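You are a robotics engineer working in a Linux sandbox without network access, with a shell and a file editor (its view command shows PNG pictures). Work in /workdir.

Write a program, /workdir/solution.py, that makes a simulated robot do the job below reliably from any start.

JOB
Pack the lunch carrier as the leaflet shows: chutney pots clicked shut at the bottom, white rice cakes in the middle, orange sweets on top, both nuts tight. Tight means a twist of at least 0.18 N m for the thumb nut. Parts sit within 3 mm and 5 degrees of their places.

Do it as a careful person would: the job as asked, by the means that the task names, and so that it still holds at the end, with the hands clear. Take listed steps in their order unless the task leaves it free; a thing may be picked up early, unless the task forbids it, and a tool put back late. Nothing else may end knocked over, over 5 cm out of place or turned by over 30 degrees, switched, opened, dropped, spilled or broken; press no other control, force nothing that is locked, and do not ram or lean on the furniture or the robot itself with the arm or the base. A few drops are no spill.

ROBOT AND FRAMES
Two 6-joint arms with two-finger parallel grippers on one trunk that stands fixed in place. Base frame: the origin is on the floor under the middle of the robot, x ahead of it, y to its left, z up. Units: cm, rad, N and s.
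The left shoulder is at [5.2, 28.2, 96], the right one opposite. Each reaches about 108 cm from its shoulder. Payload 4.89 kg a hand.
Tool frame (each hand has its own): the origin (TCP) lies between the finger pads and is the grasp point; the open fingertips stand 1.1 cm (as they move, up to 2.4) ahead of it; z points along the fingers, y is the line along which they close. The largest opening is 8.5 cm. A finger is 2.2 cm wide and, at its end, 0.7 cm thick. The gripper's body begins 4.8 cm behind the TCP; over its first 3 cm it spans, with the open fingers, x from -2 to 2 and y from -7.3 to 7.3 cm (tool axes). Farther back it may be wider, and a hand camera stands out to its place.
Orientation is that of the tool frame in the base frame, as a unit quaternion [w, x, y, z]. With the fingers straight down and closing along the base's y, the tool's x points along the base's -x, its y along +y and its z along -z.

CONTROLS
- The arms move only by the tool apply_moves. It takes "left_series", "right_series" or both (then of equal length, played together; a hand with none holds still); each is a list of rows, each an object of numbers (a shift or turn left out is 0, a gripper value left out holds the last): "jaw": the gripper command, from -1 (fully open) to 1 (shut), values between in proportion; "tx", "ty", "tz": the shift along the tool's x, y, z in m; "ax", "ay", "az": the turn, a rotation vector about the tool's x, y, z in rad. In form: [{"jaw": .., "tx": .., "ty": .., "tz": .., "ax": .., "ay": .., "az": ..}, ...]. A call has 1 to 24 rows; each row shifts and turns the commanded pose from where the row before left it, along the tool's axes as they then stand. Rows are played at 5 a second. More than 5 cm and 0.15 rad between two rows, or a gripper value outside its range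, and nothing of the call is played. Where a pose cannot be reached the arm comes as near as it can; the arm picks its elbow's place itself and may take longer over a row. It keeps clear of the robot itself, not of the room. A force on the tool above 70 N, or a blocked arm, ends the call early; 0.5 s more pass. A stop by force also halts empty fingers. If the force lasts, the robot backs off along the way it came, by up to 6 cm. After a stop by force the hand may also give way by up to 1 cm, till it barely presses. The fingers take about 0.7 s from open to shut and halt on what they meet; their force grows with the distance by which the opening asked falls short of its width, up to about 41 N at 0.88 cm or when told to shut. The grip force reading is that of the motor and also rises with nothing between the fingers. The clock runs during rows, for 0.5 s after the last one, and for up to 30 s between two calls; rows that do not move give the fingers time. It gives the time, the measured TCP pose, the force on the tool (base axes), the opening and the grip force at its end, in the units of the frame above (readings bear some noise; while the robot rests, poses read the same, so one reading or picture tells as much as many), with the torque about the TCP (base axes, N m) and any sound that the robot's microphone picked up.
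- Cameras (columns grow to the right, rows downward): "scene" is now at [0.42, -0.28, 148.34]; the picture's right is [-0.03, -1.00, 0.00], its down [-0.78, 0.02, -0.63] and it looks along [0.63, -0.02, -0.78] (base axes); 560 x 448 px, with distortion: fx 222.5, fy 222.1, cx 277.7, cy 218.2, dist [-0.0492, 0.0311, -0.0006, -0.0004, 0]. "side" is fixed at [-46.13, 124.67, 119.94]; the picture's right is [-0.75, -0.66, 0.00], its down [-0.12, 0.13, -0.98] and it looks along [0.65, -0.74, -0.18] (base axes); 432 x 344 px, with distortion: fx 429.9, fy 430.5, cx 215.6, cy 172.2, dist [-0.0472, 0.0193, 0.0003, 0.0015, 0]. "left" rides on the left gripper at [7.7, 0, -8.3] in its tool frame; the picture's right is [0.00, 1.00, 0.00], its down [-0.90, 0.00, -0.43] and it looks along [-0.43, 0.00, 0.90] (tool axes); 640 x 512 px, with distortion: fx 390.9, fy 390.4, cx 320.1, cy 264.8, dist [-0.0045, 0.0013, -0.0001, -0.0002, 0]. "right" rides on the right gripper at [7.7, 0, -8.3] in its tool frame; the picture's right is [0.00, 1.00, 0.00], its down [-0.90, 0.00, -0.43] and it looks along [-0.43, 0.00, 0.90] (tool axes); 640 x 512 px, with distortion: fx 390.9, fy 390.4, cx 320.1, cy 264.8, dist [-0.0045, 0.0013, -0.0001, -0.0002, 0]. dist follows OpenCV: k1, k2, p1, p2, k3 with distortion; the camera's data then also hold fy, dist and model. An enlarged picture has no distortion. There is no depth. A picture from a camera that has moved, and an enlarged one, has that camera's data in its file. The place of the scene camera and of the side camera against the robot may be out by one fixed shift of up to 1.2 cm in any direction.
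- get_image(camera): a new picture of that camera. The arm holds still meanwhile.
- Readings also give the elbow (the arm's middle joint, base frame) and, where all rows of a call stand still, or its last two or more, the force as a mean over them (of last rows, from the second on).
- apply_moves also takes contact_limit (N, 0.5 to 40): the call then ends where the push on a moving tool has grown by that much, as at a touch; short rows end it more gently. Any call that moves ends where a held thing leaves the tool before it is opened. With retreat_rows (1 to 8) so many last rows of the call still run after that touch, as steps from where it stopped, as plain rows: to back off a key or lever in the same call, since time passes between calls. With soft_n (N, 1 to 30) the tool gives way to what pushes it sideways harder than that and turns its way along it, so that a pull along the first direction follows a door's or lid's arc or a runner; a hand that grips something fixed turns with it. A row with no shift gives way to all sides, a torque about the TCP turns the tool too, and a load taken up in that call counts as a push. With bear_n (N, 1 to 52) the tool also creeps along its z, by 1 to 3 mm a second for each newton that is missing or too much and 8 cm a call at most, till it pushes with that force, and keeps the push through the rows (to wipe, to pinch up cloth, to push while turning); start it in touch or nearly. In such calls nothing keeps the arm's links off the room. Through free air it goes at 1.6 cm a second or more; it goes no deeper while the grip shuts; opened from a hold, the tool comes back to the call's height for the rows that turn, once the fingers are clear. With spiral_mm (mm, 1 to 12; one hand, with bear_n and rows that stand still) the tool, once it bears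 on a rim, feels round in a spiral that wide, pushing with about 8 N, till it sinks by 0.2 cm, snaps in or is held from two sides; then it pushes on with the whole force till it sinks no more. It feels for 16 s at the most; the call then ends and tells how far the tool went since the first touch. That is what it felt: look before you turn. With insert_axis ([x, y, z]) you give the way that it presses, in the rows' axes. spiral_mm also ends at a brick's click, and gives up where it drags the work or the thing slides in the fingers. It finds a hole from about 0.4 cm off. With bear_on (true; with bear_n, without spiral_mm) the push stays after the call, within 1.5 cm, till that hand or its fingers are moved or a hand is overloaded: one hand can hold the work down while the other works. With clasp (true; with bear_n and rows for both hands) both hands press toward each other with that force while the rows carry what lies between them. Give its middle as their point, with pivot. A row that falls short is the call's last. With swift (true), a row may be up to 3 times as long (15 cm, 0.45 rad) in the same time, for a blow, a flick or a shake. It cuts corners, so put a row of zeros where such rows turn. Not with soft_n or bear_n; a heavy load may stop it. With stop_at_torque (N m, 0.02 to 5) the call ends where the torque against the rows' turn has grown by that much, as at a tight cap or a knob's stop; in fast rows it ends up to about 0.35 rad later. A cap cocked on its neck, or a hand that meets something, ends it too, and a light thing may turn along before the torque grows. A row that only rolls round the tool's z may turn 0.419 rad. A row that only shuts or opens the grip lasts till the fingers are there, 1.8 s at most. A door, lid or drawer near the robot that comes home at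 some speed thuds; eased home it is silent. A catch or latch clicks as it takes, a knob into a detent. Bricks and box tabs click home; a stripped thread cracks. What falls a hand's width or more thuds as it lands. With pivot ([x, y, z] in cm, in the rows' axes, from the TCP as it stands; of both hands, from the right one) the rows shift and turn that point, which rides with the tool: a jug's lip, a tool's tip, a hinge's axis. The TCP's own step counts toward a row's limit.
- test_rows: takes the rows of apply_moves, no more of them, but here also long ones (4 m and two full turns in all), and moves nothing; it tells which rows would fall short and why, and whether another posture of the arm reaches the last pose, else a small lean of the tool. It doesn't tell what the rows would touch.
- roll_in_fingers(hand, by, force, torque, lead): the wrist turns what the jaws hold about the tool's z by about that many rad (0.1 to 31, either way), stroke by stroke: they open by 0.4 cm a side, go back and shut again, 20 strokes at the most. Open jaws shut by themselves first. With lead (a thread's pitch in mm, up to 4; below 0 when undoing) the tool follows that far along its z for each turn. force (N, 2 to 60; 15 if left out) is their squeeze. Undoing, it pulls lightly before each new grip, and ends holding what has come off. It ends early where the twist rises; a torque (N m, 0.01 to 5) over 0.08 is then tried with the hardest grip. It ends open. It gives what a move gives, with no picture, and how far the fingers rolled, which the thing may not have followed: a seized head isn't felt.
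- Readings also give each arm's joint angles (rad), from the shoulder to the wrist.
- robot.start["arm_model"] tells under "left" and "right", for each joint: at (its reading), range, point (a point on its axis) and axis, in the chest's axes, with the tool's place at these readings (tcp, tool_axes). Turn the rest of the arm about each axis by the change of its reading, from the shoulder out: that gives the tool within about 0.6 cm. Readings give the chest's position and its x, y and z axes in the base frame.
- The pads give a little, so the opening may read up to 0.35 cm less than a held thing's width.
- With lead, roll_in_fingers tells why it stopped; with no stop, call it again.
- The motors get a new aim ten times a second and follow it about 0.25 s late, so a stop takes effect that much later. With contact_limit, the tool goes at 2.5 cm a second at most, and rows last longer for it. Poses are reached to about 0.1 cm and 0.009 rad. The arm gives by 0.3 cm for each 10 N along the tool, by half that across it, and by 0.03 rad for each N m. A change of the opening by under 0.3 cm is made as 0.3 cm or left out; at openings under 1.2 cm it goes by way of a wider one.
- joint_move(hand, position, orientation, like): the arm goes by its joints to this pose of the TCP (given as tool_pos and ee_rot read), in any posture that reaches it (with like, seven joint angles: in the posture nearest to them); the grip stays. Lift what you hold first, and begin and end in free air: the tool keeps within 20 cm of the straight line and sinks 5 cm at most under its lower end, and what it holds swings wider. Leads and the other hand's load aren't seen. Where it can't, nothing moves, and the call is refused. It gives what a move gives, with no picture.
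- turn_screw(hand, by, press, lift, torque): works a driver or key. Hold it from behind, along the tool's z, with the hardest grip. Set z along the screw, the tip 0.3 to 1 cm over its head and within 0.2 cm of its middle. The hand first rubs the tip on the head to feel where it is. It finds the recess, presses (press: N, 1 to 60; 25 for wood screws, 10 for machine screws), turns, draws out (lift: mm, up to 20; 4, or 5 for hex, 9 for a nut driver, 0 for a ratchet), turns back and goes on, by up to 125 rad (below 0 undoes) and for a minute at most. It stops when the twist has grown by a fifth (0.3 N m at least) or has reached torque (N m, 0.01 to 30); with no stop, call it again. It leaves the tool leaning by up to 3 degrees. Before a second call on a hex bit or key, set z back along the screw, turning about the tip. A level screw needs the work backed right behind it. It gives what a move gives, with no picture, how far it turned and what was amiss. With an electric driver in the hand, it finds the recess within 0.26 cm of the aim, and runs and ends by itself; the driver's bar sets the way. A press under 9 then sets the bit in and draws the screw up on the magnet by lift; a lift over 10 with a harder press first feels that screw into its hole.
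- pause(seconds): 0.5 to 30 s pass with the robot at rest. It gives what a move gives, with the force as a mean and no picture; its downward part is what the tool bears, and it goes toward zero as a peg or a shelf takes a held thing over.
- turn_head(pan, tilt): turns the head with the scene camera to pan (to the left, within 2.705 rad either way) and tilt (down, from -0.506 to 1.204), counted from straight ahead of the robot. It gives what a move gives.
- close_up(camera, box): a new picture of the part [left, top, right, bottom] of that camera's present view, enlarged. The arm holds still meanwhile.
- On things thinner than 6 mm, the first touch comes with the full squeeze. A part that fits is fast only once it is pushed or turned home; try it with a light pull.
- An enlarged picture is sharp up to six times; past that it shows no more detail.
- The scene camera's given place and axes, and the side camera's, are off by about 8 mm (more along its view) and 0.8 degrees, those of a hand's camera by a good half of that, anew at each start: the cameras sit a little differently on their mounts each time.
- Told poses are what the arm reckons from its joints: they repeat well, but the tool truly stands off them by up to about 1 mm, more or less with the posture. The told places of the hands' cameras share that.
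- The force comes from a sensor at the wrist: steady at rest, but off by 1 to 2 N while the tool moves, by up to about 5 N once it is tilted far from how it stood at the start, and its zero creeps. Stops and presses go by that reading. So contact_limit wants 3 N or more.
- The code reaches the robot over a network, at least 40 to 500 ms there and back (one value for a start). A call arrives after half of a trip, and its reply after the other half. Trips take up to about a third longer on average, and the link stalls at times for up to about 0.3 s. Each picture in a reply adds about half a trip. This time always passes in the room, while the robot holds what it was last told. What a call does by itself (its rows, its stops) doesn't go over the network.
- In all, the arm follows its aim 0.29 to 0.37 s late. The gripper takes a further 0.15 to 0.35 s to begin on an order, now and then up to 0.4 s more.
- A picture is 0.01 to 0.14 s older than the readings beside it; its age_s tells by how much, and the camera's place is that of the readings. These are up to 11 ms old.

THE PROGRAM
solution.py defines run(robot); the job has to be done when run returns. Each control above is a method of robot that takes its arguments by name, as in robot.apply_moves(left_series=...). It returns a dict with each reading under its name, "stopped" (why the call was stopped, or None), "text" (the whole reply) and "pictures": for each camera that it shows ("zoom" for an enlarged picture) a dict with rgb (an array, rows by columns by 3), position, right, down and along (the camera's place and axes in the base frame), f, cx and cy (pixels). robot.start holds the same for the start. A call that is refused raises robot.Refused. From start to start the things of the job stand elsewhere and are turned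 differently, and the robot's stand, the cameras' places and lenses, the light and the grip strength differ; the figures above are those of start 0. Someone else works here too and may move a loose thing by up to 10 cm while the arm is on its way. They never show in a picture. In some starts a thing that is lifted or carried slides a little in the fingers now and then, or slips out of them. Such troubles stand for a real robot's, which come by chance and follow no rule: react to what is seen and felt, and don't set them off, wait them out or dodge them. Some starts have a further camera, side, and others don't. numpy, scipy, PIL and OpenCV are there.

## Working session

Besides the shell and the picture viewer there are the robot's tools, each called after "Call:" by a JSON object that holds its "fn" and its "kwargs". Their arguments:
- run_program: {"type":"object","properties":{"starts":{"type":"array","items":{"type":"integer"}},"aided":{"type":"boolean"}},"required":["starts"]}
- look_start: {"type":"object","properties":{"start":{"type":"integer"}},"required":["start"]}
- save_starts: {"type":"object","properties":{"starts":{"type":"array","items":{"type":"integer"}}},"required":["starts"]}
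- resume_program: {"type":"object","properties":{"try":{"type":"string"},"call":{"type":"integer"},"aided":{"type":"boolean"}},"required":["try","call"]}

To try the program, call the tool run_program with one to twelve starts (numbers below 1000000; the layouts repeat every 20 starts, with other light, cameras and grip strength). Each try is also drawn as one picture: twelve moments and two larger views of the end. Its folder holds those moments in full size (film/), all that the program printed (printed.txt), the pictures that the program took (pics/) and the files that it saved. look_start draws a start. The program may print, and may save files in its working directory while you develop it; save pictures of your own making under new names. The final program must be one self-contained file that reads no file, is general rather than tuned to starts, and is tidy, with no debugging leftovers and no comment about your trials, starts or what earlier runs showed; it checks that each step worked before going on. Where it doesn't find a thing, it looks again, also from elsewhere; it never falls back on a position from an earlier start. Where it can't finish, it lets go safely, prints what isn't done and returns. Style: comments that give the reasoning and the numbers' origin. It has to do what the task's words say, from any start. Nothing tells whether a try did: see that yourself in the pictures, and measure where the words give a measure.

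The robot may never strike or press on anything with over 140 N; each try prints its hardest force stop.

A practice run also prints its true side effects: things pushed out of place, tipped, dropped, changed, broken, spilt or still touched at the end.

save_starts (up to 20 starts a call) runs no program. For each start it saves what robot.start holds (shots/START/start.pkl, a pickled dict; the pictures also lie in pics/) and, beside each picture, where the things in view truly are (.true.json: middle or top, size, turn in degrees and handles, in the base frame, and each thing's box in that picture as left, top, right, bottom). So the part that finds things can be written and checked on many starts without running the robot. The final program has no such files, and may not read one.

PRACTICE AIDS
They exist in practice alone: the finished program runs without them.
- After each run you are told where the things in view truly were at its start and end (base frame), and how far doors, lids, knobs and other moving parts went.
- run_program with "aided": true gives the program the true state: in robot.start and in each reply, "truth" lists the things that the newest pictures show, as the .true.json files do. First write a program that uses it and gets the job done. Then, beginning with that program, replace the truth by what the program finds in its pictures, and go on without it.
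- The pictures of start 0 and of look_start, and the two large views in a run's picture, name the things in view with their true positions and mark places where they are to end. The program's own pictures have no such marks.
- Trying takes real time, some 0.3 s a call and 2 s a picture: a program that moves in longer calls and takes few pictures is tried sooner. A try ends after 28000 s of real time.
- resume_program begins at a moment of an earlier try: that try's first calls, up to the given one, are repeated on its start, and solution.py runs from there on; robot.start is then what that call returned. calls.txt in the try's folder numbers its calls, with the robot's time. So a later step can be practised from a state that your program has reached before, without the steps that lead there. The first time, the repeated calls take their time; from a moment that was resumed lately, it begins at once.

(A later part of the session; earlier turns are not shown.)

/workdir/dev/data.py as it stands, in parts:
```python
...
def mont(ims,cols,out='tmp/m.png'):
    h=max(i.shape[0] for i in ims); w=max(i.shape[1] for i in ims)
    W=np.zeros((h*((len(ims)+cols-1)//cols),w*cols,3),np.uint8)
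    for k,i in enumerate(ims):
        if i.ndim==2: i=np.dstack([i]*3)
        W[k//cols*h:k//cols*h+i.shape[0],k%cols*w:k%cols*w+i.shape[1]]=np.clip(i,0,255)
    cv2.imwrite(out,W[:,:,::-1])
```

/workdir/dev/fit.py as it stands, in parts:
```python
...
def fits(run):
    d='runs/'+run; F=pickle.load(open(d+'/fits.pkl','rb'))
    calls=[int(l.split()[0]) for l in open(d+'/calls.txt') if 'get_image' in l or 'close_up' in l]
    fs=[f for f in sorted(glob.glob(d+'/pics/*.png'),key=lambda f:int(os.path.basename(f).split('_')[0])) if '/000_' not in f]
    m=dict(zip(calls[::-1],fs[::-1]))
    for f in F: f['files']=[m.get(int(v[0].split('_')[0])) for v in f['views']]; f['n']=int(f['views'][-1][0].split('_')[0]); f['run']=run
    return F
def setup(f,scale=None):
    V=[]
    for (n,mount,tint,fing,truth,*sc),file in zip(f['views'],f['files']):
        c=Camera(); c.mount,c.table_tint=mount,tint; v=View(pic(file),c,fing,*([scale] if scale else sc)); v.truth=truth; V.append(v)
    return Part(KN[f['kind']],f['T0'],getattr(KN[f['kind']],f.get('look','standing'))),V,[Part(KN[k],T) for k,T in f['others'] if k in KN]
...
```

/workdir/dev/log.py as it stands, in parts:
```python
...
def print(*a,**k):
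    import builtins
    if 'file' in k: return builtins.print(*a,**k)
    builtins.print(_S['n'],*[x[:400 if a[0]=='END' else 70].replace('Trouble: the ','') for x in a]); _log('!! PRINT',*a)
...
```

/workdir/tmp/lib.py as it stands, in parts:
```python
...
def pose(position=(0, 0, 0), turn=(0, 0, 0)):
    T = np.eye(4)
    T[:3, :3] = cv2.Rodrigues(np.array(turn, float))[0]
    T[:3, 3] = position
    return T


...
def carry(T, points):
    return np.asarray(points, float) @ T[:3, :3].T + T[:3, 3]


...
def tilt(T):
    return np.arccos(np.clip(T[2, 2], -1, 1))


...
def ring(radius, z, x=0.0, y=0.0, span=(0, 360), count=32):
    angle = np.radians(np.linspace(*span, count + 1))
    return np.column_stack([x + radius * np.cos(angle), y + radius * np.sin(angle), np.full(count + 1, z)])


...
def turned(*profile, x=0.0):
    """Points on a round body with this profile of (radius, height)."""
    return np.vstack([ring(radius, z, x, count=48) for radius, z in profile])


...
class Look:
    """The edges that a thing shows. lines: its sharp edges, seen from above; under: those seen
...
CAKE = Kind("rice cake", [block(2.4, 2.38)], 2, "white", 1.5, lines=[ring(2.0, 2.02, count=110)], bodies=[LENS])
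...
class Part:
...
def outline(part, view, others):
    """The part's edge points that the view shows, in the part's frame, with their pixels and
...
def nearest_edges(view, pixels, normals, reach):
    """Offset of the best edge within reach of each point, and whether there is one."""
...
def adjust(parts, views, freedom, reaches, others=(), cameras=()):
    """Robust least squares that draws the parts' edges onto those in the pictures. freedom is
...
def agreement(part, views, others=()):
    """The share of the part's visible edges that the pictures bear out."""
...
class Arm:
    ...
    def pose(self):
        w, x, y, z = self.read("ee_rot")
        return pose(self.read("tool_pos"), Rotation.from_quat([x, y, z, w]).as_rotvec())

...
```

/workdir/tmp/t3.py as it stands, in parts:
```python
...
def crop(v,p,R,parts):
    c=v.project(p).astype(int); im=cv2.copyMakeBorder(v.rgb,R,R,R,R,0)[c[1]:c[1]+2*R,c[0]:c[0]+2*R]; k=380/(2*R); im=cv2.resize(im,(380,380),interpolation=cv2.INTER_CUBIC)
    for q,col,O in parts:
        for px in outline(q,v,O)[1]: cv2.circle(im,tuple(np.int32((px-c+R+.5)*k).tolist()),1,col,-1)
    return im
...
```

```bash
cd /workdir && cat tmp/lib.py; echo ------; cat tmp/t6.py; echo -----; cat dev/log.py; echo ----; cat tmp/r.py; echo; sed -n 1,60p dev/t_cal.py
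```

```text
"""Packs a three-tier lunch carrier in the order of its leaflet.

Lengths are in cm, angles in rad, forces in N. A pose is a 4 x 4 matrix in the base frame.
"""
import contextlib
import functools
import itertools

import cv2
import numpy as np
from scipy.spatial.transform import Rotation


class Trouble(Exception):
    """A step did not go as planned; the text says what was seen or felt."""


# ---------------------------------------------------------------- poses

def pose(position=(0, 0, 0), turn=(0, 0, 0)):
    T = np.eye(4)
    T[:3, :3] = cv2.Rodrigues(np.array(turn, float))[0]
    T[:3, 3] = position
    return T


def level(position, yaw=0.0):
    return pose(position, (0, 0, yaw))


def raised(T, height):
    return pose((0, 0, height)) @ T


def carry(T, points):
    return np.asarray(points, float) @ T[:3, :3].T + T[:3, 3]


def heading(T):
    return np.arctan2(T[1, 0] - T[0, 1], T[0, 0] + T[1, 1])


def tilt(T):
    return np.arccos(np.clip(T[2, 2], -1, 1))


def turn_of(T):
    return Rotation.from_matrix(T[:3, :3]).as_rotvec()


def apart(A, B):
    """The distance between two poses, seen from above."""
    return np.linalg.norm(A[:2, 3] - B[:2, 3])


def wrap(angle, period=2 * np.pi):
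    return (angle + period / 2) % period - period / 2


def plan_grid(middle, reach, z, cell):
    """Level points round middle; rows run along y and columns along x."""
    steps = np.arange(-int(reach / cell), int(reach / cell) + 1) * cell
    x, y = np.meshgrid(middle[0] + steps, middle[1] + steps)
    return np.dstack([x, y, np.full_like(x, z)])


def unit(vectors):
    return vectors / (np.linalg.norm(vectors, axis=-1, keepdims=True) + 1e-12)


def first(items):
    return items[0]


inv = np.linalg.inv
FINGERS_DOWN = np.diag([-1.0, 1, -1, 1])


def hand_pose(position, yaw, lean=0.0):
    """At yaw 0 the camera is on the robot's side; a lean points the fingers away from it."""
    return level(position, yaw) @ pose(turn=(0, -lean, 0)) @ FINGERS_DOWN


# ---------------------------------------------------------------- shapes of the things
# Sizes are those of the real parts, measured in close-up pictures. Each part's origin is the
# middle of its underside, with x along the line of the two rods.

def ring(radius, z, x=0.0, y=0.0, span=(0, 360), count=32):
    angle = np.radians(np.linspace(*span, count + 1))
    return np.column_stack([x + radius * np.cos(angle), y + radius * np.sin(angle), np.full(count + 1, z)])


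def stroke(*corners, count=8):
    return np.vstack([np.linspace(a, b, count, endpoint=False) for a, b in zip(corners, corners[1:])] + [corners[-1]])


def both_ends(*lines):
    return [line * flip for line in lines for flip in ((1, 1, 1), (-1, -1, 1))]


def turned(*profile, x=0.0):
    """Points on a round body with this profile of (radius, height)."""
    return np.vstack([ring(radius, z, x, count=48) for radius, z in profile])


def eyelets(outer, z):
    return both_ends(ring(outer, z, ROD_X, span=(-110, 110), count=20), ring(0.4, z, ROD_X, count=16))


def block(top, radius=0.0, half=(0, 0), at=(0, 0), bottom=0.0, wall=np.inf):
    """An upright prism over a rectangle that is widened by radius (so also a cylinder);
    with a wall thickness it is hollow."""
    return (*at, *half, radius, bottom, top, wall)


def depth_outside(blocks, points):
    """Signed distance of points from the nearest of some blocks; flat points ignore height."""
    nearest = np.inf
    for x, y, half_x, half_y, radius, bottom, top, wall in blocks:
        x, y = np.abs(points[..., 0] - x) - half_x, np.abs(points[..., 1] - y) - half_y
        depth = outside_corner(x, y) - radius
        depth = np.maximum(depth, -depth - wall)
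        if points.shape[-1] == 3:
            depth = outside_corner(depth, np.maximum(points[..., 2] - top, bottom - points[..., 2]))
        nearest = np.minimum(nearest, depth)
    return nearest


def outside_corner(a, b):
    return np.where((a > 0) & (b > 0), np.sqrt(a * a + b * b), np.maximum(a, b))


class Look:
    """The edges that a thing shows. lines: its sharp edges, seen from above; under: those seen
    from below. bodies: its convex pieces, whose outline depends on the view."""

    def __init__(self, lines=(), bodies=(), under=()):
        self.lines, self.bodies, self.under = list(lines), list(bodies), list(under if under or bodies else lines)


class Kind:
    """blocks: its bulk. colour, at the height patch_z and within the outline of patch, marks it from
    afar. period: the turn after which it looks the same (0 if round). walls: bodies of steel, which
    mirror the table while the thing stands, and so are of use only for a fallen one."""

    def __init__(self, name, blocks, count=1, colour=None, patch_z=0.0, patch=None, period=0.0, walls=(), **edges):
        self.name, self.blocks, self.count, self.period = name, blocks, count, period
        self.colour, self.patch_z, self.patch = colour, patch_z, patch or blocks
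        self.standing = self.held = Look(**edges)
        self.fallen = Look(self.standing.lines, self.standing.bodies + list(walls), self.standing.under)
        self.height = max(b[6] for b in blocks)
        self.radius = max(np.hypot(abs(b[0]) + b[2], abs(b[1]) + b[3]) + b[4] for b in blocks)

    def bulk(self):
        """Points about 1 cm apart that fill it."""
        layers = np.linspace(0.3, self.height - 0.3, int(self.height + 0.8))
        grid = np.vstack([plan_grid((0, 0), self.radius, z, 1.0) for z in layers])
        return grid[depth_outside(self.blocks, grid) < 0.27]


ROD_X, ROD_TOP, PITCH = 7.4, 15.0, 0.1      # the rods have an M6 thread
RODS = (ROD_X, -ROD_X)
WELL_Y, FLOOR = 3.0, 0.4        # a tin's two wells; the floor's height in a tin and in the tray

FRAME = Kind(
    "frame", [block(0.6, 6.0), block(0.6, half=(8.35, 1.0))] + [block(ROD_TOP, 0.3, at=(x, 0)) for x in RODS],
    1, "grey", 0.6, period=np.pi,
    lines=both_ends(ring(6.0, 0.6, span=(12, 168)), ring(0.205, ROD_TOP, ROD_X, count=24),
                    stroke((6.1, -1, 0.6), (8.35, -1, 0.6), (8.35, 1, 0.6), (6.1, 1, 0.6))))
BARE_RODS = Look(both_ends(ring(0.205, ROD_TOP, ROD_X, count=8)), [turned((0.3, 5), (0.3, ROD_TOP), x=x) for x in RODS])
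TIN = Kind(
    "tin", [block(4.4, 6.2, wall=0.3), block(FLOOR, 6.2)] + [block(3.8, 1.0, at=(x, 0), bottom=3.4) for x in RODS],
    3, "grey", 4.3, period=np.pi, patch=[block(0, 6.2), block(0, 1.0, half=(ROD_X, 0))],
    lines=eyelets(0.99, 3.8) + both_ends(
        ring(6.21, 4.39, span=(10, 170)), ring(5.93, 4.39, span=(0, 180)), ring(5.76, FLOOR, span=(0, 180), count=16),
        ring(2.53, FLOOR, y=WELL_Y, count=16), ring(2.7, 0.74, y=WELL_Y, count=16)),
    under=eyelets(0.99, 3.4) + [ring(5.6, 0), ring(6.2, 0.35)], walls=[turned((6.2, 0.35), (6.2, 4.4))])
LID = Kind(
    "carrier lid", [block(1.0, 6.25), block(0.8, 1.0, half=(ROD_X, 0)), block(2.4, 0.78)], 1, "grey", 0.7, period=np.pi,
    lines=eyelets(1.0, 0.8) + both_ends(ring(6.25, 0.68, span=(10, 170))),
    under=eyelets(1.0, 0.4) + both_ends(ring(6.25, 0.4, span=(10, 170))) + [ring(5.7, 0)],
    bodies=[turned((0.78, 1.1), (0.78, 2.2), (0.58, 2.4))])
BRACKETS = eyelets(1.1, 0.4) + both_ends(*[stroke((6.6, y, 0.4), (3.7, y, 0.4), (3.7, y, 5.2)) for y in (0.98, -0.98)],
                                         *[stroke((x, -1, 5.27), (x, 1, 5.27), count=6) for x in (3.44, 3.71)])
HANDLE = Kind(
    "handle", [block(0.4, 1.05, half=(1.5, 0), at=(x, 0)) for x in (5.9, -5.9)] + [block(5.1, half=(3.5, 0.5), bottom=3.8)]
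    + [block(5.3, half=(0.2, 1.0), at=(x, 0)) for x in (3.55, -3.55)], 1, "grey", 0.4, period=np.pi,
    patch=[block(0.4, 1.0, half=(1.4, 0), at=(x, 0)) for x in (6, -6)],
    lines=BRACKETS, under=BRACKETS, bodies=[turned((0.65, -3.4), (0.65, 3.4), x=4.45)[:, ::-1]])
POT = Kind("chutney pot", [block(2.7, 2.0)], 2, "chutney", 2.5, lines=[ring(2.0, 2.7, count=24), ring(1.85, 2.7, count=72)],
           under=[ring(1.75, 0)], walls=[turned((1.75, 0), (2.0, 0.27), (2.0, 2.7))])
CAP = Kind("pot lid", [block(1.2, 2.3)], 2, "red", 0.7, lines=[ring(2.3, 1.1)],
           under=[ring(2.28, 0.02), ring(2.07, 0.02)], bodies=[turned((2.28, 0.02), (2.3, 1.1), (2.2, 1.2))])
# From above, an empty well has the outline of a cake; the crease round the cake's top tells them apart.
LENS = turned((1.4, 0), (2.2, 0.37), (2.4, 1.43), (2.03, 2.02), (1.4, 2.27), (0.1, 2.4))
CAKE = Kind("rice cake", [block(2.4, 2.38)], 2, "white", 1.5, lines=[ring(2.0, 2.02, count=110)], bodies=[LENS])
CAKE.held = Look(bodies=[LENS * (1, 0.94, 1)])      # the fingers squeeze it a little
BALL = [(1.74 * np.cos(a), 1.56 + 1.74 * np.sin(a)) for a in np.linspace(-0.08, 1.4, 12)]      # it sits in a paper cup
SWEET = Kind("sweet", [block(3.3, 2.08)], 2, "orange", 1.7, bodies=[turned(*BALL), turned((1.68, 0), (2.05, 1.3), *BALL)])
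NUT = Kind("thumb nut", [block(1.9, 1.3)], 2, "black", 1.3, lines=[ring(1.1, 1.9, count=96)], under=[ring(0.8, 0, count=70)],
           bodies=[turned((0.8, 0), (1.25, 0.55), (1.25, 1.65), (1.1, 1.9))])
TRAY = Kind(
    "tray", [block(FLOOR, 1.5, half=(11, 7.5)), block(1.2, 1.5, half=(11, 7.5), wall=1.0)], 1, "not blue", 1.0, period=np.pi,
    lines=both_ends(stroke((10.5, 9, 1), (-10.5, 9, 1), count=24), stroke((12.5, -7, 1), (12.5, 7, 1), count=24)))
# The leaflet is a board that leans back on a stand; its bulk is modelled as a flight of steps.
LEAFLET = Kind(
    "leaflet", [block(3 * k + 2, half=(21, 9.5 - 0.83 * k), at=(0, 9.5 + 0.83 * k)) for k in range(10)],
    1, "grey", 0.5, period=2 * np.pi, patch=[block(0, half=(21, 5), at=(0, 5))],
    lines=[stroke((-21, 15.1, 27), (-21, 0, 0.55), (21, 0, 0.55), (21, 15.1, 27), count=32)])
KINDS = [LEAFLET, TRAY, TIN, FRAME, LID, HANDLE, CAP, SWEET, CAKE, POT, NUT]


class Part:
    def __init__(self, kind, T, look=None):
        self.kind, self.T, self.look = kind, T, look or kind.standing

    @property
    def middle(self):
        return carry(self.T, (0, 0, self.kind.height / 2))

    def distance(self, points):
        return depth_outside(self.kind.blocks, carry(inv(self.T), points))

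    def beside(self, points):
        """Like distance, but seen along its own z."""
        return depth_outside(self.kind.blocks, carry(inv(self.T), points)[..., :2])


def in_leaflet(kind, middles, known):
    """Whether a part would be inside the leaflet's stand. So little of it would show there that any edge fits."""
    return sum((other.beside(middles) < -kind.radius / 2 for other in known if other.kind is LEAFLET), 0 * middles[..., 0]) > 0


# ---------------------------------------------------------------- shape of the hand

def beads(a, b, radius):
    """A bar from a to b as a row of spheres (x, y, z, radius)."""
    count = int(np.linalg.norm(np.subtract(b, a)) / max(radius, 0.6)) + 2
    return np.column_stack([np.linspace(a, b, count), np.full(count, radius)])


def fingertip(width):
    """How far the tips stand ahead of the TCP: the fingers swing on links of 5.7 cm."""
    return np.sqrt(5.715 ** 2 - (width / 2 - 0.49) ** 2) - 3.25


def hand_spheres(width):
    """The gripper at this opening in its tool frame: pads, their holders, links, body, camera."""
    y, z = width / 2, fingertip(width)
    knuckle = (0, np.interp(width, (0, 5.4), (5.6, 6.3)), -6.6 - 0.28 * width)
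    finger = np.vstack(
        [beads((x, y + 0.35, z - 0.3), (x, y + 0.35, z - 3.5), 0.37) for x in (-0.8, 0, 0.8)]
        + [beads((x, y + 0.9, z - 1.05), (x, y + 0.9, z - 4), 0.42) for x in (-0.4, 0.4)]
        + [beads((x, y + 0.7, z - 4.45), (x, 1.3, -8), 0.7) for x in (-1.15, 0, 1.15)]
        + [beads((-0.75, y + 2.5, z - 5.05), (0.75, y + 2.5, z - 5.05), 0.7),
           beads((0, y + 2.4, z - 5.3), knuckle, 0.9), beads((0, 0.5, -7), (0, 2.5, -8.5), 2.1)])
    return np.vstack([finger, finger * (1, -1, 1, 1), beads((0, 0, -12.5), (0, 0, -25), 4.3),
                      beads((-4, 0, -9.5), (-4, 0, -11), 2.0), [(8, 0, -10.05, 2.2)]])


# ---------------------------------------------------------------- pictures

def ramp(value, zero, one):
    return np.clip((value - zero) / (one - zero), 0, 1)


class Camera:
    def __init__(self):
        self.mount = np.eye(4)      # how it truly sits, against what is told
        self.table_tint = None      # log(R/G) and log(B/G) of the table top, as it sees them


class View:
    """A picture with its geometry. For a hand's camera, fingers holds the gripper's spheres."""

    def __init__(self, picture, camera, fingers=(), scale=1.0):
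        self.camera, self.fingers = camera, fingers
        self.told = pose(picture["position"], Rotation.from_matrix(
            np.column_stack([picture["right"], picture["down"], picture["along"]])).as_rotvec())
        self.focal = scale * np.array([picture["f"], picture.get("fy", picture["f"])])
        self.centre = scale * np.array([picture["cx"], picture["cy"]]) - 0.5    # told from the pixel's corner
        self.bend = picture.get("dist", (0, 0))[:2]
        self.rgb = cv2.resize(picture["rgb"], None, fx=scale, fy=scale, interpolation=cv2.INTER_AREA)
        # Edges are sought in brightness and two colour differences; these weigh more, as shadows lack them.
        mix = np.float32([[1 / 3, -1.5, -0.75], [1 / 3, 0, 1.5], [1 / 3, 1.5, -0.75]])
        self.detail = 120 * np.log(cv2.GaussianBlur(self.rgb.astype(np.float32), (0, 0), 0.7) + 30) @ mix
        self.mask_fingers()

    def mask_fingers(self):
        self.free = np.zeros(self.rgb.shape[:2], np.uint8)
        self.free[4:-4, 4:-4] = 1
        for *middle, radius in self.fingers:
            seen = carry(inv(self.T), middle)
            if radius < 1 and seen[2] > 3:
                size = self.focal[0] * (radius + 0.1) * np.linalg.norm(seen) / seen[2] ** 2
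                cv2.circle(self.free, np.int32(self.project(middle)).tolist(), int(size), 0, -1)

    @property
    def T(self):
        return self.told @ self.camera.mount

    def project(self, points):
        seen = carry(inv(self.T), points)
        flat = np.clip(seen[..., :2] / np.maximum(seen[..., 2:], 0.01), -9, 9)
        r2 = np.minimum((flat ** 2).sum(-1, keepdims=True), 3)
        return flat * (1 + self.bend[0] * r2 + self.bend[1] * r2 ** 2) * self.focal + self.centre

    @staticmethod
    def sample(image, pixels, how=cv2.INTER_LINEAR):
        return cv2.remap(image, pixels.astype(np.float32), None, how)

    def index(self, pixels):
        """Rows and columns; what lies outside the picture is moved to its border, which is not free."""
        return tuple(np.clip(pixels[..., 1 - k] + 0.5, 0, self.free.shape[k] - 1).astype(int) for k in (0, 1))

    def shows(self, pixels):
        return self.free[self.index(pixels)] > 0

    def tint(self):
        logs = np.log(cv2.GaussianBlur(self.rgb.astype(np.float32), (0, 0), 1.2) + 3)
        return logs[..., ::2] - logs[..., 1:2]

    def likeness(self, colour):
        """How well each pixel has this colour, 0 to 1. Tints count from the blue table's, which
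        takes out the camera's colour cast; a neutral grey is then about 0.2 redder."""
< truncated lines 327-1751 >
...              if disturbed or not self.placed:
                    (self.survey if self.placed else self.prepare)(0.8 * wrap(tries, 3))
                disturbed = False
                self.advance()
            except (Trouble, self.robot.Refused) as trouble:
                print(f"Trouble: {trouble}.")
                disturbed = True
            left = len(self.undone())
            fewest, tries = min(fewest, left), 0 if left < fewest else tries + 1

    def stand_back(self):
        for arm in (self.busy, self.other(self.busy)) if self.busy else ():
            try:
                if arm.held:
                    self.empty_hand(arm)
                self.park(arm)
            except (Trouble, self.robot.Refused) as trouble:
                print(f"The {arm.side} hand could not be drawn back: {trouble}.")


def run(robot):
    packer = Packer(robot)
    packer.pack()
    packer.stand_back()
    print(f"Not done: {', '.join(packer.undone())}." if packer.undone() else "The carrier is packed.")
------
import sys; sys.path.insert(0,'dev')
from fit import *
import re,collections
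runs=[d[5:] for d in sorted(glob.glob('runs/04*')+glob.glob('runs/05[078]_*')) if os.path.exists(d+'/fits.pkl')]
Q=[];C=collections.Counter(); ims=[]
for run in runs:
    F=fits(run)
    for f in F:
        if f['kind']=='thumb nut' and f['by']=='confirm' and f['q']<.6: Q.append('%s:%d q%.2f d%.2f'%(run[-2:],f['n'],f['q'],apart(f['T'],f['T0'])))
        if f['kind'] in('rice cake','sweet') and f['by']=='search' and len(f['views'])<=4 and not(run=='058_start80' and f['n']>340):
            print(run,f['n'],f['kind'],f['T'][:3,3].round(1),'t%d q%.2f'%(np.degrees(tilt(f['T'])),f['q']))
            if run=='058_start80' and f['n']==284:
                p,V,O=setup(f)
                for T in (f['T'],level((68.7,18.7,74)),pose((68.7,18.7,76.4),(np.pi,0,0))):
                    q=Part(CAKE,T,CAKE.fallen)
                    if T is not f['T']: print(' refit',locate(q,V,(.3,.3,.1,0,0,0),O),q.middle)
                    for v in V:
                        R=55; c=v.project(q.middle).astype(int); im=cv2.resize(v.rgb[c[1]-R:c[1]+R,c[0]-R:c[0]+R],(275,275),interpolation=cv2.INTER_CUBIC)
                        for px in outline(q,v,O)[1][::2]: cv2.circle(im,tuple(np.int32((px-c+R+.5)*2.5).tolist()),1,(255,0,0),-1)
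                        ims.append(im)
    for part in re.split('PUT ',open(f'runs/{run}/log.txt').read()):
        if part[:2] in('14','15'): C[len(re.findall(r"limit': 3}",part.split('placed')[0])),run=='058_start82']+=1
print(*Q,sep=' | '); print(C); mont(ims,4)
-----


# ======== development logging (not part of the final program)
import pickle as _pk, time as _time, traceback as _tb
np.set_printoptions(precision=2, suppress=True, linewidth=200)
_N={'frame':'carrier frame','tin':'lunch tin','handle':'carrier handle','sweet':'sweet ball'}
_S=dict(truth=None,n=0,t=0,fits=[],f=None)
def _log(*a):
    print('%4d %6.1f'%(_S['n'],_S['t']),*a,file=_S['f'],flush=True)
class _Spy:
    def __init__(s,r): s._r=r; s.start=r.start; s.Refused=r.Refused
    def __getattr__(s,name):
        def call(**k):
            r=getattr(s._r,name)(**k); _S['n']+=1; _S['t']=r.get('time',_S['t'])
            if r.get('pictures'):
                _S['truth']=r.get('truth')
                for c,p in r['pictures'].items(): p['n']='%03d_%s'%(_S['n'],c); p['truth']=r.get('truth')
            h='left' if 'left_series' in k or k.get('hand')=='left' else 'right'
            rows=k.get(h+'_series',[{}])
            if h+'_tool_pos' in r and (not _S.get('hush') or r['stopped'] or r.get('heard')) and (r['stopped'] or r.get('heard') or 'jaw' in rows[0] or 'contact_limit' in k or name!='apply_moves' or 'bear_n' in k or 'stop_at_torque' in k):
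                _log('    ',name[:5],h[0],{a:b for a,b in k.items() if 'series' not in a and a!='hand'} or '',r[h+'_tool_pos'],'F',r[h+'_ft_force'],'Mz',r[h+'_moment'][2],'w',r[h+'_grip_width'],'g',r[h+'_gripper_force'],r.get('heard') or r.get('fingers rolled') or '',(r['stopped'] or '').split(': ')[-1][:50],*(['other',r[('left' if h=='right' else 'right')+'_ft_force']] if name[:4]=='roll' else []))
            return r
        return call
_vi=View.__init__
def _vinit(s,picture,*a,**k):
    _vi(s,picture,*a,**k); s.n=picture.get('n'); s.truth=picture.get('truth')
View.__init__=_vinit
def _err(part,truth):
    T=[t for t in truth or [] if t['name']==_N.get(part.kind.name,part.kind.name)]
    if not T: return ''
    c=carry(part.T,(0,0,part.kind.height/2)); t=min(T,key=lambda t:np.linalg.norm(t['centre']-c))
    return 'err %s tilt %s'%(c-t['centre'],t['tilt'])+(' yaw %.1f'%np.degrees(wrap(heading(part.T)-np.radians(t['yaw']),np.pi)) if part.kind.period else '')
def _record(part,T0,q,freedom,by,views,others):
    _S['fits'].append(dict(kind=part.kind.name,look=([n for n in('standing','held','fallen') if getattr(part.kind,n) is part.look]+['standing'])[0],T0=T0,T=part.T,q=q,freedom=freedom,by=by,views=[(v.n,v.camera.mount,v.camera.table_tint,v.fingers,v.truth,v.rgb.shape[1]/640) for v in views],others=[(o.kind.name,o.T) for o in others if o is not part]))
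_loc=locate
def locate(part,views,freedom,others=(),**k):
    T0=part.T; q=_loc(part,views,freedom,others,**k); d=inv(T0)@part.T
    by=[f.name for f in _tb.extract_stack()[:-1] if f.name not in('see','g','<genexpr>')][-1]
    _record(part,T0,q,freedom,by,views,others)
    if len(views)<4: _log('  fit',by,part.kind.name,'q %.2f'%q+(' c %.2f'%colour_share(part,views[0]) if part.kind in(POT,CAP,SWEET) else ''),'moved',d[:3,3],np.degrees(turn_of(d)).round(1),_err(part,views[-1].truth))
    return q
_pt=plan_transfer
def plan_transfer(arms,part,*a,**k):
    t=_time.time(); r=_pt(arms,part,*a,**k)
    _log('  plan',part.kind.name,part.T[:2,3],'cost %.2f'%r[0],*([r[1].side,'lean %.0f'%np.degrees(np.arcsin(-r[3][2,0])),'yaw %.0f -> %.0f'%tuple(np.degrees(heading(T@r[3]@FINGERS_DOWN)) for T in(r[2],r[4])),r[4][:3,3]] if r[1] else []),'%.1fs'%(_time.time()-t))
    return r
def _wrap(cls,name,after=None,quiet=False):
    f=getattr(cls,name)
    def g(s,*a,**k):
        if not quiet: _log(name.upper(),*[x if isinstance(x,int) else getattr(x,'name',None) or x.kind.name for x in a if isinstance(x,(Kind,Part,int))])
        try: r=f(s,*a,**k)
        except Trouble as e: _log('!! TROUBLE in',name,e); raise
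        if after: after(s,r,*a)
        return r
    setattr(cls,name,g)
def _dump(s):
    return dict(table=(s.table.T,s.table.kind.blocks),parts=[(p.kind.name,p.T) for p in s.parts],placed={k:s.parts.index(p) for k,p in s.placed.items()},fastened=set(s.fastened),tight=list(s.to_tighten),parked=[a.parked for a in s.arms],last=s.last_seen,cams=[(a.camera.mount,a.camera.table_tint,a.aim) for a in s.arms],busy=s.busy and s.arms.index(s.busy))
def _restore(s,d):
    s.set_table(Part(Kind('table',d['table'][1]),d['table'][0])); K={k.name:k for k in KINDS}
    s.parts=[Part(K[k],T,K[k].fallen if tilt(T)>.02 else None) for k,T in d['parts']]; s.placed={k:s.parts[i] for k,i in d['placed'].items()}; s.busy=None if d['busy'] is None else s.arms[d['busy']]
    s.fastened,s.last_seen=d['fastened'],d['last']
    if d.get('parked'): s.to_tighten=d['tight']
    for i,a in enumerate(s.arms): a.parked=d['parked'][i] if 'parked' in d else a is not s.busy
    for a,(m,t,aim) in zip(s.arms,d['cams']): a.camera.mount,a.camera.table_tint,a.aim=m,t,aim
    if d['at']=='survey':
        try: s.survey(*d['args'])
        except Trouble as e: print(e)
_CK={}
def _check(name):
    f=getattr(Packer,name)
    def g(s,*a,**k):
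        _CK[_S['n']]=dict(_dump(s),at=name,args=a); _pk.dump(_CK,open('ck.pkl','wb')); return f(s,*a,**k)
    setattr(Packer,name,g)
_check('advance'); _check('survey')
def _resume(*specs):
    def prepare(s,*a):
        C=[(int(x.split(':')[1]),_pk.load(open('/workdir/runs/%s/ck.pkl'%x.split(':')[0],'rb'))) for x in specs]
        n,c=min(C,key=lambda nc:sum(np.abs(a.pose-cam[2]).sum() for a,cam in zip(s.arms,nc[1][nc[0]]['cams'])))
        _S['n']=n; _restore(s,c[n])
    Packer.prepare=prepare
for _n in('put','set_aside','survey','rescue','prepare','press_shut','run_down','tighten','empty_hand'):
    _wrap(Packer,_n)
_d=lambda p:'%s%s%s'%(p.kind.name,p.T[:3,3].round(1),'t%d'%np.degrees(tilt(p.T)) if tilt(p.T)>.01 else '')
_wrap(Bench,'calibrate',lambda s,r,a,*_:_log('  mount',a.camera.mount[:3,3],'z',r[1]))
_wrap(Bench,'take_stock',lambda s,r,*a:_log('  found',len(s.parts),*[_d(p) for p in s.parts if p not in list(s.placed.values())[1:]]))
_wrap(Bench,'examine',lambda s,r,*a:_log('  examined',r,_d(s.parts[-1]) if r else ''))
_wrap(Packer,'inspect',lambda s,r,*a:_log('  placed',*sorted(s.placed)),quiet=True)
_sf=Search.find
def _find(s,near,spread):
    t=_time.time(); r=_sf(s,near,spread); p=r[1]; q=agreement(p,s.views,s.known); truth=[t for v in s.views for t in v.truth or []]
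    _record(p,pose(near),q,spread,'search',s.views,s.known)
    _log('  search',_d(p),'near',near,'views',len(s.views),'score %.2f q %.2f'%(r[0],q),_err(p,truth),'%.0fs'%(_time.time()-t)); return r
Search.find=_find
_pr=plan_rescue
def plan_rescue(arms,part,*a):
    t=_time.time(); r=_pr(arms,part,*a)
    _log('  rescue plan',_d(part),'cost %.2f'%r[0],*([r[1].side,'width',r[2].width,'hand %.0f -> %.0f'%tuple(np.degrees(tilt(T@r[3]@FINGERS_DOWN)) for T in(part.T,r[4])),'goal',r[4][:3,3],'t%d'%np.degrees(tilt(r[4]))] if r[1] else []),'%.1fs'%(_time.time()-t))
    return r
_ph=plan_hold
def plan_hold(helper,*a):
    r=_ph(helper,*a); _log('  plan hold',helper.side,'cost %.2f'%r[0],'z',r[1][:3,2],'x',r[1][:3,0]); return r
_tw0=Arm.twist
def _tw1(s,angle,step=.4,**k):
    r=_tw0(s,angle,step,**k)
    if step<.4: _S.setdefault('M',[]).append('%.2f'%s.read('moment')[2] if step<.1 else '%.0f'%np.hypot(*s.force[:2])+'!'*r)
    return r
Arm.twist=_tw1
def _turns(name):
    f=getattr(Packer,name)
    def g(s,arm,*a):
        _S['M']=[]; _S['hush']=True
        try: return f(s,arm,*a)
        finally: _S['hush']=False; _log('  turns',name,arm.side,*_S['M'],'other',arm.reply[s.other(arm).side+'_ft_force'])
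    setattr(Packer,name,g)
_turns('run_down'); _turns('tighten')
def print(*a,**k):
    import builtins
    if 'file' in k: return builtins.print(*a,**k)
    builtins.print(_S['n'],*[x[:400 if a[0]=='END' else 70].replace('Trouble: the ','') for x in a]); _log('!! PRINT',*a)
def _report(truth):
    by=lambda n:[t for t in truth if t['name']==n]
    P=lambda t:level(t['centre'],np.radians(t['yaw']))
    if not by('carrier frame'): return 'no frame'
    F=P(by('carrier frame')[0])@level((0,0,-7.5)); out=[]
    for t in truth:
        k=[k for k in GRIPS if _N.get(k.name,k.name)==t['name']]
        if not k: continue
        k=k[0]; c=carry(inv(F),t['centre'])-(0,0,k.height/2); seats=[np.zeros(3)]
        for kk,b,o in STEPS.values(): seats.append(seats[b]+o)
        d=min((c-s+(0,0,{NUT:.6,CAP:.1}.get(k,0)) for s,st in zip(seats[1:],STEPS.values()) if st[0] is k),key=np.linalg.norm)
        out.append('%s %.2f%s'%(k.name.split()[-1],np.linalg.norm(d),'/t%d'%t['tilt'] if t['tilt'] else ''))
    return ' '.join(out)
_pa=Packer.pack
def _pack(s):
    r=_pa(s)
    if 'truth' in s.robot.start and len(s.placed)>12:
        T=[]; a=s.arms[1]; c=carry(s.placed[0].T,(0,0,6))
        for yaw,lean in ((-.7,.44),(.3,.44),(1.3,.44),(.3,-.44)):
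            v=s.view(a,c,36,yaw,lean)
            for tr in (v.truth,s.robot.get_image(camera='scene')['truth'] if lean<0 else []):
                T=[u for u in T if not any(u['name']==t['name'] and np.linalg.norm(np.subtract(u['centre'],t['centre']))<1.5 for t in tr)]+list(tr)
        print('END',_report(T))
    return r
Packer.pack=_pack
_run=run
def run(robot):
    _S['f']=open('log.txt','w'); t=_time.time()
    try: _run(_Spy(robot))
    except Trouble as e: print('TROUBLE',e)
    finally:
        _pk.dump(_S['fits'],open('fits.pkl','wb')); _log('real %.0f s'%(_time.time()-t))
----
_resume('056_start76:434','056_start73:479')

import sys,time; sys.path.insert(0,'dev')
from data import *
globals().update(lib())
np.set_printoptions(precision=2,suppress=True,linewidth=200)
NAME={'frame':'carrier frame','tin':'lunch tin','handle':'carrier handle','sweet':'sweet ball'}
def load(s):
    truth,sc,L=survey(s); cams={'left':Camera(),'right':Camera()}; V=[]
    for l,p in L:
        h=hand_spheres(8.5); h[:,:3]=carry(l[2],h[:,:3]); v=View(p,cams[l[1]],h); v.tag=l[0]; v.side=l[1]; v.file=p['file']; V.append(v)
    return truth,View(sc,Camera()),cams,V
def err(part,truth):
    T=[t for t in truth if t['name']==NAME.get(part.kind.name,part.kind.name)]
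    if not T: return np.r_[part.T[:3,3],np.degrees(heading(part.T))]
    t=min(T,key=lambda t:np.linalg.norm(t['centre'][:2]-part.T[:2,3]))
    return np.r_[part.T[:3,3]-[*t['centre'][:2],t['foot_top_z'][0]],np.degrees(wrap(heading(part.T)-np.radians(t['yaw']),part.kind.period)) if part.kind.period else 0]
def draw(v,parts,k=1.5,others=()):
    im=cv2.resize(v.rgb,None,fx=k,fy=k,interpolation=cv2.INTER_CUBIC); m=cv2.resize(v.free,None,fx=k,fy=k); im[m==0,0]=im[m==0,0]//2+50
    for p in parts:
        _,px,n=outline(p,v,others)
        if len(px):
            for q,ok in zip(px,nearest_edges(v,px,n,1.5)[1]): cv2.circle(im,np.int32((q+.5)*k).tolist(),0 if k<2 else 1,(0,255,0) if ok else (255,0,255),-1)
    return im
def crop(v,p,half=3.2,size=240,others=(),dots=True):
    c=carry(p.T,(0,0,p.kind.height/2)); q=v.project(c); k=size/2/(half*v.focal[0]/carry(inv(v.T),c)[2])
    M=np.array([[k,0,size/2-k*q[0]],[0,k,size/2-k*q[1]]]); im=cv2.warpAffine(v.rgb,M,(size,size),flags=cv2.INTER_CUBIC)
    _,px,n=outline(p,v,others)
    if len(px) and dots:
        for a in px[::2]: cv2.circle(im,np.rint(M@[*a,1]).astype(int).tolist(),0,(255,0,255),-1)
    return im
if __name__=='__main__':
  for s in map(int,sys.argv[1:]):
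    truth,sc,cams,V=load(s); t0=time.time()
    table=find_table([sc],75.); high=[v for v in V if v.tag=='high']
    for c in cams.values(): c.table_tint=learn_table_tint([v for v in high if v.camera is c],table)
    pr=propose(TIN,high,table,5); tins=[Part(TIN,T) for _,T in pr[:3]]
    cs=list(cams.values())
    adjust(tins,high,(1,1,2,0,0,.2),(12,9,6,4,3,2),cameras=cs)
    [v.mask_fingers() for v in V]; tins=[t for t in tins if agreement(t,high)>.6]
    adjust(tins,[v for v in V if v.tag!='low'],(1,1,2,0,0,.2),(6,4,3,2,1.5,1.5),cameras=cs)
    z=np.mean([t.T[2,3] for t in tins]); tb=find_table(high,z)
    print(s,np.array([p[0] for p in pr]),'z %.2f'%z,'xy',np.array([err(t,truth)[:2] for t in tins]).ravel(),'q',np.array([agreement(t,V) for t in tins]),*[c.mount[:3,3] for c in cs],'%.1fs'%(time.time()-t0))
    if 0:print('    ',*[np.r_[t.T[:2,3],np.degrees(heading(t.T)),t.kind.blocks[0][2:4]].round(1) for t in(table,tb)],*[c.table_tint for c in cs])
    pickle.dump((z,[(c.mount,c.table_tint) for c in cs]),open(f'tmp/cal{s}.pkl','wb'))
  mont([draw(V[i],tins,1) for i in(0,2,5,12,14,17)],3)
```

```bash
cd /workdir && ls runs/058_start80 | head; grep -n "search\|rescue plan\|TROUBLE in reach\|fit reach rice" runs/058_start80/log.txt | cut -c1-170 | head -24
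cat > tmp/t7.py <<'E'
import sys; sys.path.insert(0,'dev')
from fit import *
ims=[]
F=[f for f in fits('058_start80') if f['kind']=='rice cake' and f['by']=='search' and len(f['views'])<=4]
for f in (F[0],F[-1]):
    p,V,O=setup(f); q=Part(CAKE,f['T'],CAKE.fallen)
    ims+=[crop(v,q,3.2,300,dots=False) for v in V]
mont(ims,4)
E
OMP_NUM_THREADS=1 python3 tmp/t7.py
```

```text
calls.txt
ck.pkl
film
film.png
fits.pkl
log.txt
pics
printed.txt
solution.py
194: 246  479.7   fit reach rice cake q 0.71 moved [0.06 0.02 0.  ] [0. 0. 0.] 
209: 284  577.6   search rice cake[68.9 19.4 74.2]t7 near [68.88 19.55 75.22] views 4 score 0.54 q 0.68  7s
212: 293  604.8   search thumb nut[63.8 19.5 74. ] near [63.81 19.43 74.97] views 4 score 0.81 q 0.79  8s
218: 295  616.2   rescue plan rice cake[68.9 19.4 74.2]t7 cost 0.47 left width 4.35 hand 8 -> 0 goal [43.13  2.87 74.02] t0 4.4s
220: 298  626.6   fit reach rice cake q 0.75 moved [-0.   -0.25  0.4 ] [ 0. -0.  0.] 
233: 333  710.8   search rice cake[68.9 19.3 74.2]t7 near [68.78 19.25 75.22] views 4 score 0.52 q 0.68  7s
239: 335  721.2   rescue plan rice cake[68.9 19.3 74.2]t7 cost 0.46 left width 4.35 hand 8 -> 0 goal [46.13 -3.13 74.02] t0 5.0s
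241: 338  732.1   fit reach rice cake q 0.78 moved [-0.16 -0.17  0.37] [-0. -0. -0.] 
260: 368  802.8   search rice cake[68.5 18.9 76.5]t159 near [68.44 19.13 77.39] views 8 score 0.31 q 0.99  22s
262: 377  846.1   search rice cake[68.9 19.3 74.2]t7 near [68.75 19.19 75.4 ] views 4 score 0.48 q 0.66  7s
265: 377  846.1   rescue plan rice cake[68.9 19.3 74.2]t7 cost 0.46 left width 4.35 hand 7 -> 0 goal [43.13  2.87 74.02] t0 4.4s
267: 380  862.9   fit reach rice cake q 0.72 moved [-0.18  0.17  0.39] [ 0. -0. -0.] 
280: 416  951.7   search rice cake[68.9 19.2 74.2]t7 near [68.75 19.27 75.22] views 4 score 0.52 q 0.67  7s
286: 418  962.1   rescue plan rice cake[68.9 19.2 74.2]t7 cost 0.47 left width 4.35 hand 8 -> 0 goal [46.13 -3.13 74.02] t0 4.1s
288: 421  972.8   fit reach rice cake q 0.76 moved [0.03 0.25 0.42] [-0. -0.  0.] 
301: 455 1054.4   search rice cake[68.8 19.1 74.2]t7 near [68.72 19.11 75.22] views 4 score 0.55 q 0.69  6s
307: 457 1063.9   rescue plan rice cake[68.8 19.1 74.2]t7 cost 0.46 left width 4.35 hand 7 -> 0 goal [43.13  2.87 74.02] t0 3.9s
309: 460 1074.5   fit reach rice cake q 0.74 moved [-0.11  0.21  0.41] [ 0. -0. -0.] 
326: 487 1139.3   search rice cake[68.3 18.6 76.5]t160 near [68.41 18.99 77.34] views 8 score 0.31 q 0.99  19s
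328: 496 1180.6   search rice cake[68.8 19.  74.2]t7 near [68.63 18.91 75.38] views 4 score 0.52 q 0.68  6s
331: 496 1180.6   rescue plan rice cake[68.8 19.  74.2]t7 cost 0.46 left width 4.35 hand 8 -> 0 goal [43.13  2.87 74.02] t0 3.9s
333: 499 1196.1   fit reach rice cake q 0.73 moved [-0.21  0.06  0.38] [ 0. -0.  0.] 
350: 528 1265.8   search rice cake[68.6 18.7 76.5]t168 near [68.38 18.84 77.33] views 8 score 0.49 q 1.00  18s
352: 537 1306.6   search rice cake[68.8 19.  74.3]t8 near [68.7  18.88 75.29] views 4 score 0.51 q 0.67  6s
```

View /workdir/tmp/m.png

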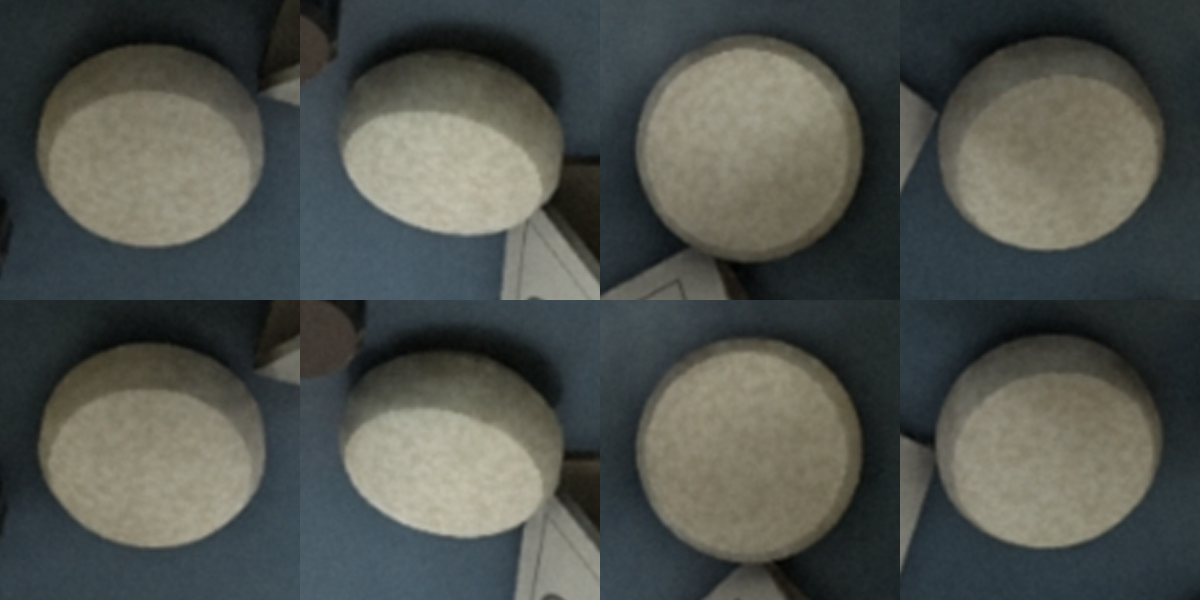

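```bash
cd /workdir && cat > tmp/t7.py <<'E'
import sys; sys.path.insert(0,'dev')
from fit import *
ims=[]
runs=[d[5:] for d in sorted(glob.glob('runs/0[3-5]*')) if os.path.exists(d+'/fits.pkl')]
for run in runs:
    try: F=[f for f in fits(run) if f['kind']=='rice cake' and f['by']=='search' and len(f['views'])<=4 and None not in f['files']]
    except Exception as e: continue
    for f in F[:1] if run=='058_start80' else F:
        print(run,f['n'],f['T'][:3,3].round(1),'t%d q%.2f'%(np.degrees(tilt(f['T'])),f['q']))
        if f['q']>.8 and len(ims)<8 and len(f['views'])==4:
            p,V,O=setup(f); q=Part(CAKE,f['T'],CAKE.fallen)
            ims+=[crop(v,q,3.2,260,dots=False) for v in V]
mont(ims,4)
E
OMP_NUM_THREADS=1 python3 tmp/t7.py
```

```text
050_start37 285 [ 85.4 -33.8  74.4] t0 q0.90
050_start37 296 [85.7 13.6 76.8] t114 q0.41
050_start37 348 [ 78.3 -35.6  75. ] t21 q0.74
050_start37 376 [53.2 -0.1 74.1] t0 q0.86
058_start80 284 [68.9 19.4 74.2] t7 q0.68
```

View /workdir/tmp/m.png

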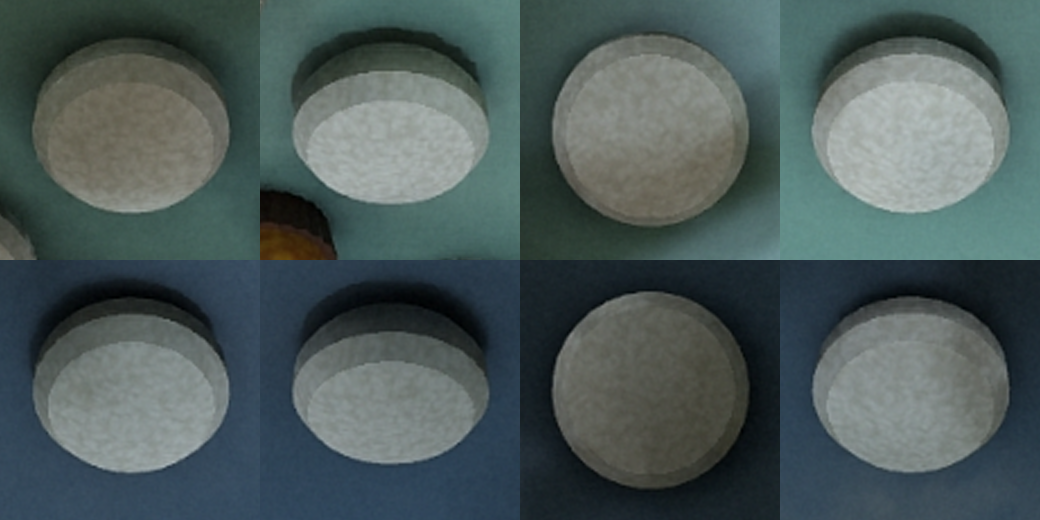

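```bash
cd /workdir && cat > tmp/t7.py <<'E'
import sys; sys.path.insert(0,'dev')
from fit import *
F=[f for f in fits('058_start80') if f['kind']=='rice cake' and f['by']=='search' and len(f['views'])<=4]
ims=[]
for f in (F[0],F[3]):
  p,V,O=setup(f); m=Part(CAKE,f['T']).middle
  for r,z in ((2.2,.37),(2.15,.37),(2.15,.25),(2.1,.25),(2.2,.25),(2.15,.15),(2.2,.5)):
    body=turned((1.4,0),(r,z),(2.4,1.43),(2.03,2.02),(1.4,2.27),(.1,2.4))
    q=Part(CAKE,f['T']@pose((0,0,2.3),(np.pi,0,0)),Look([ring(2,2.02,count=110)],[body],[ring(r,z,count=110)]))
    adjust([q],V,(.2,.2,.3,.1,.1,0),(6,4,3,2,1.5,1.5),O)
    res=np.concatenate([(lambda o:o[0][o[1]])(nearest_edges(v,*outline(q,v,O)[1:],3)) for v in V])
    print(r,z,'q %.2f rms %.2f'%(agreement(q,V,O),res.std()),q.middle,'t%.0f'%np.degrees(tilt(q.T)),'low %.2f'%carry(q.T,body)[:,2].min())
E
OMP_NUM_THREADS=1 python3 tmp/t7.py
```

```text
2.2 0.37 q 0.73 rms 1.13 [68.88 19.25 75.25] t169 low 73.93
2.15 0.37 q 0.83 rms 1.06 [68.79 19.25 75.27] t167 low 73.92
2.15 0.25 q 0.88 rms 0.97 [68.82 19.27 75.17] t168 low 73.82
2.1 0.25 q 0.89 rms 0.71 [68.8  19.27 75.19] t169 low 73.87
2.2 0.25 q 0.74 rms 1.11 [68.89 19.27 75.14] t168 low 73.81
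2.15 0.15 q 0.89 rms 0.88 [68.82 19.3  75.08] t167 low 73.73
2.2 0.5 q 0.70 rms 1.17 [68.86 19.27 75.37] t171 low 74.09
2.2 0.37 q 0.72 rms 1.08 [68.85 19.1  75.23] t170 low 73.93
2.15 0.37 q 0.83 rms 1.00 [68.77 19.09 75.26] t167 low 73.91
2.15 0.25 q 0.88 rms 0.96 [68.79 19.11 75.16] t168 low 73.81
2.1 0.25 q 0.89 rms 0.80 [68.78 19.12 75.18] t169 low 73.86
2.2 0.25 q 0.74 rms 1.06 [68.86 19.11 75.13] t168 low 73.80
2.15 0.15 q 0.89 rms 0.91 [68.79 19.14 75.07] t168 low 73.73
2.2 0.5 q 0.69 rms 1.15 [68.82 19.14 75.35] t172 low 74.08
```

```bash
cd /workdir && cat > tmp/t7.py <<'E'
import sys; sys.path.insert(0,'dev')
from fit import *
F=[f for f in fits('058_start80') if f['kind']=='rice cake' and f['by']=='search' and len(f['views'])<=4]
G=[f for f in fits('050_start37') if f['kind']=='rice cake' and f['by']=='search' and f['n'] in(285,376)]
D=[(setup(f),f['T']@pose((0,0,2.3),(np.pi,0,0))) for f in (F[0],F[3])]+[(setup(f),f['T']) for f in G]
def ev(x,show=False):
    r0,z0,r1,z1,r2,z2=x; out=[]
    body=turned((1.4,0),(r0,z0),(r1,z1),(r2,z2),(1.4,2.27),(.1,2.4))
    for (p,V,O),T in D:
        q=Part(CAKE,T,Look([ring(r2,z2,count=80),][:1],[body],[ring(r0,z0,count=80)]))
        adjust([q],V,(.2,.2,.3,.1,.1,0),(5,3,2,1.5,1.5))
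        o=[nearest_edges(v,*outline(q,v,[])[1:],3) for v in V]
        s=np.mean(np.concatenate([b/(1+(a/1.)**2) for a,b in o])); out.append(s)
        if show: print('s %.2f q %.2f'%(s,agreement(q,V,O)),q.middle,'t%.0f'%np.degrees(tilt(q.T)),'low %.2f'%carry(q.T,body)[:,2].min())
    return np.mean(out)
x=np.array([2.1,.25,2.4,1.43,2.0,2.02]); b=ev(x,1)
for d in(.08,.04,.04,.02):
    for i in range(6):
        for s in(d,-d):
            while True:
                y=x.copy(); y[i]+=s*(1+i%2); e=ev(y)
                if e<=b+.001: break
                x,b=y,e
    print(x,b)
ev(x,1); print('old'); ev([2.2,.37,2.4,1.43,2.0,2.02],1)
E
OMP_NUM_THREADS=1 python3 tmp/t7.py
```

```text
s 0.79 q 0.88 [68.8  19.27 75.19] t169 low 73.87
s 0.76 q 0.88 [68.78 19.12 75.18] t169 low 73.86
s 0.84 q 0.89 [ 85.39 -33.79  75.62] t0 low 74.42
s 0.79 q 0.86 [53.22 -0.09 75.26] t0 low 74.06
[2.1  0.25 2.4  1.43 2.   2.02] 0.7944740479718003
[2.1  0.25 2.44 1.43 2.   2.02] 0.7957052799321153
[2.1  0.25 2.44 1.43 2.   2.02] 0.7957052799321153
[2.12 0.25 2.42 1.43 2.   2.02] 0.8138516749099811
s 0.82 q 0.91 [68.81 19.28 75.19] t168 low 73.86
s 0.81 q 0.88 [68.78 19.12 75.18] t168 low 73.85
s 0.84 q 0.90 [ 85.38 -33.79  75.62] t0 low 74.42
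s 0.79 q 0.86 [53.22 -0.09 75.26] t0 low 74.06
old
s 0.61 q 0.71 [68.85 19.3  75.23] t171 low 73.96
s 0.61 q 0.71 [68.84 19.13 75.23] t171 low 73.95
s 0.85 q 0.91 [ 85.38 -33.79  75.62] t0 low 74.42
s 0.80 q 0.88 [53.22 -0.09 75.26] t0 low 74.06
```

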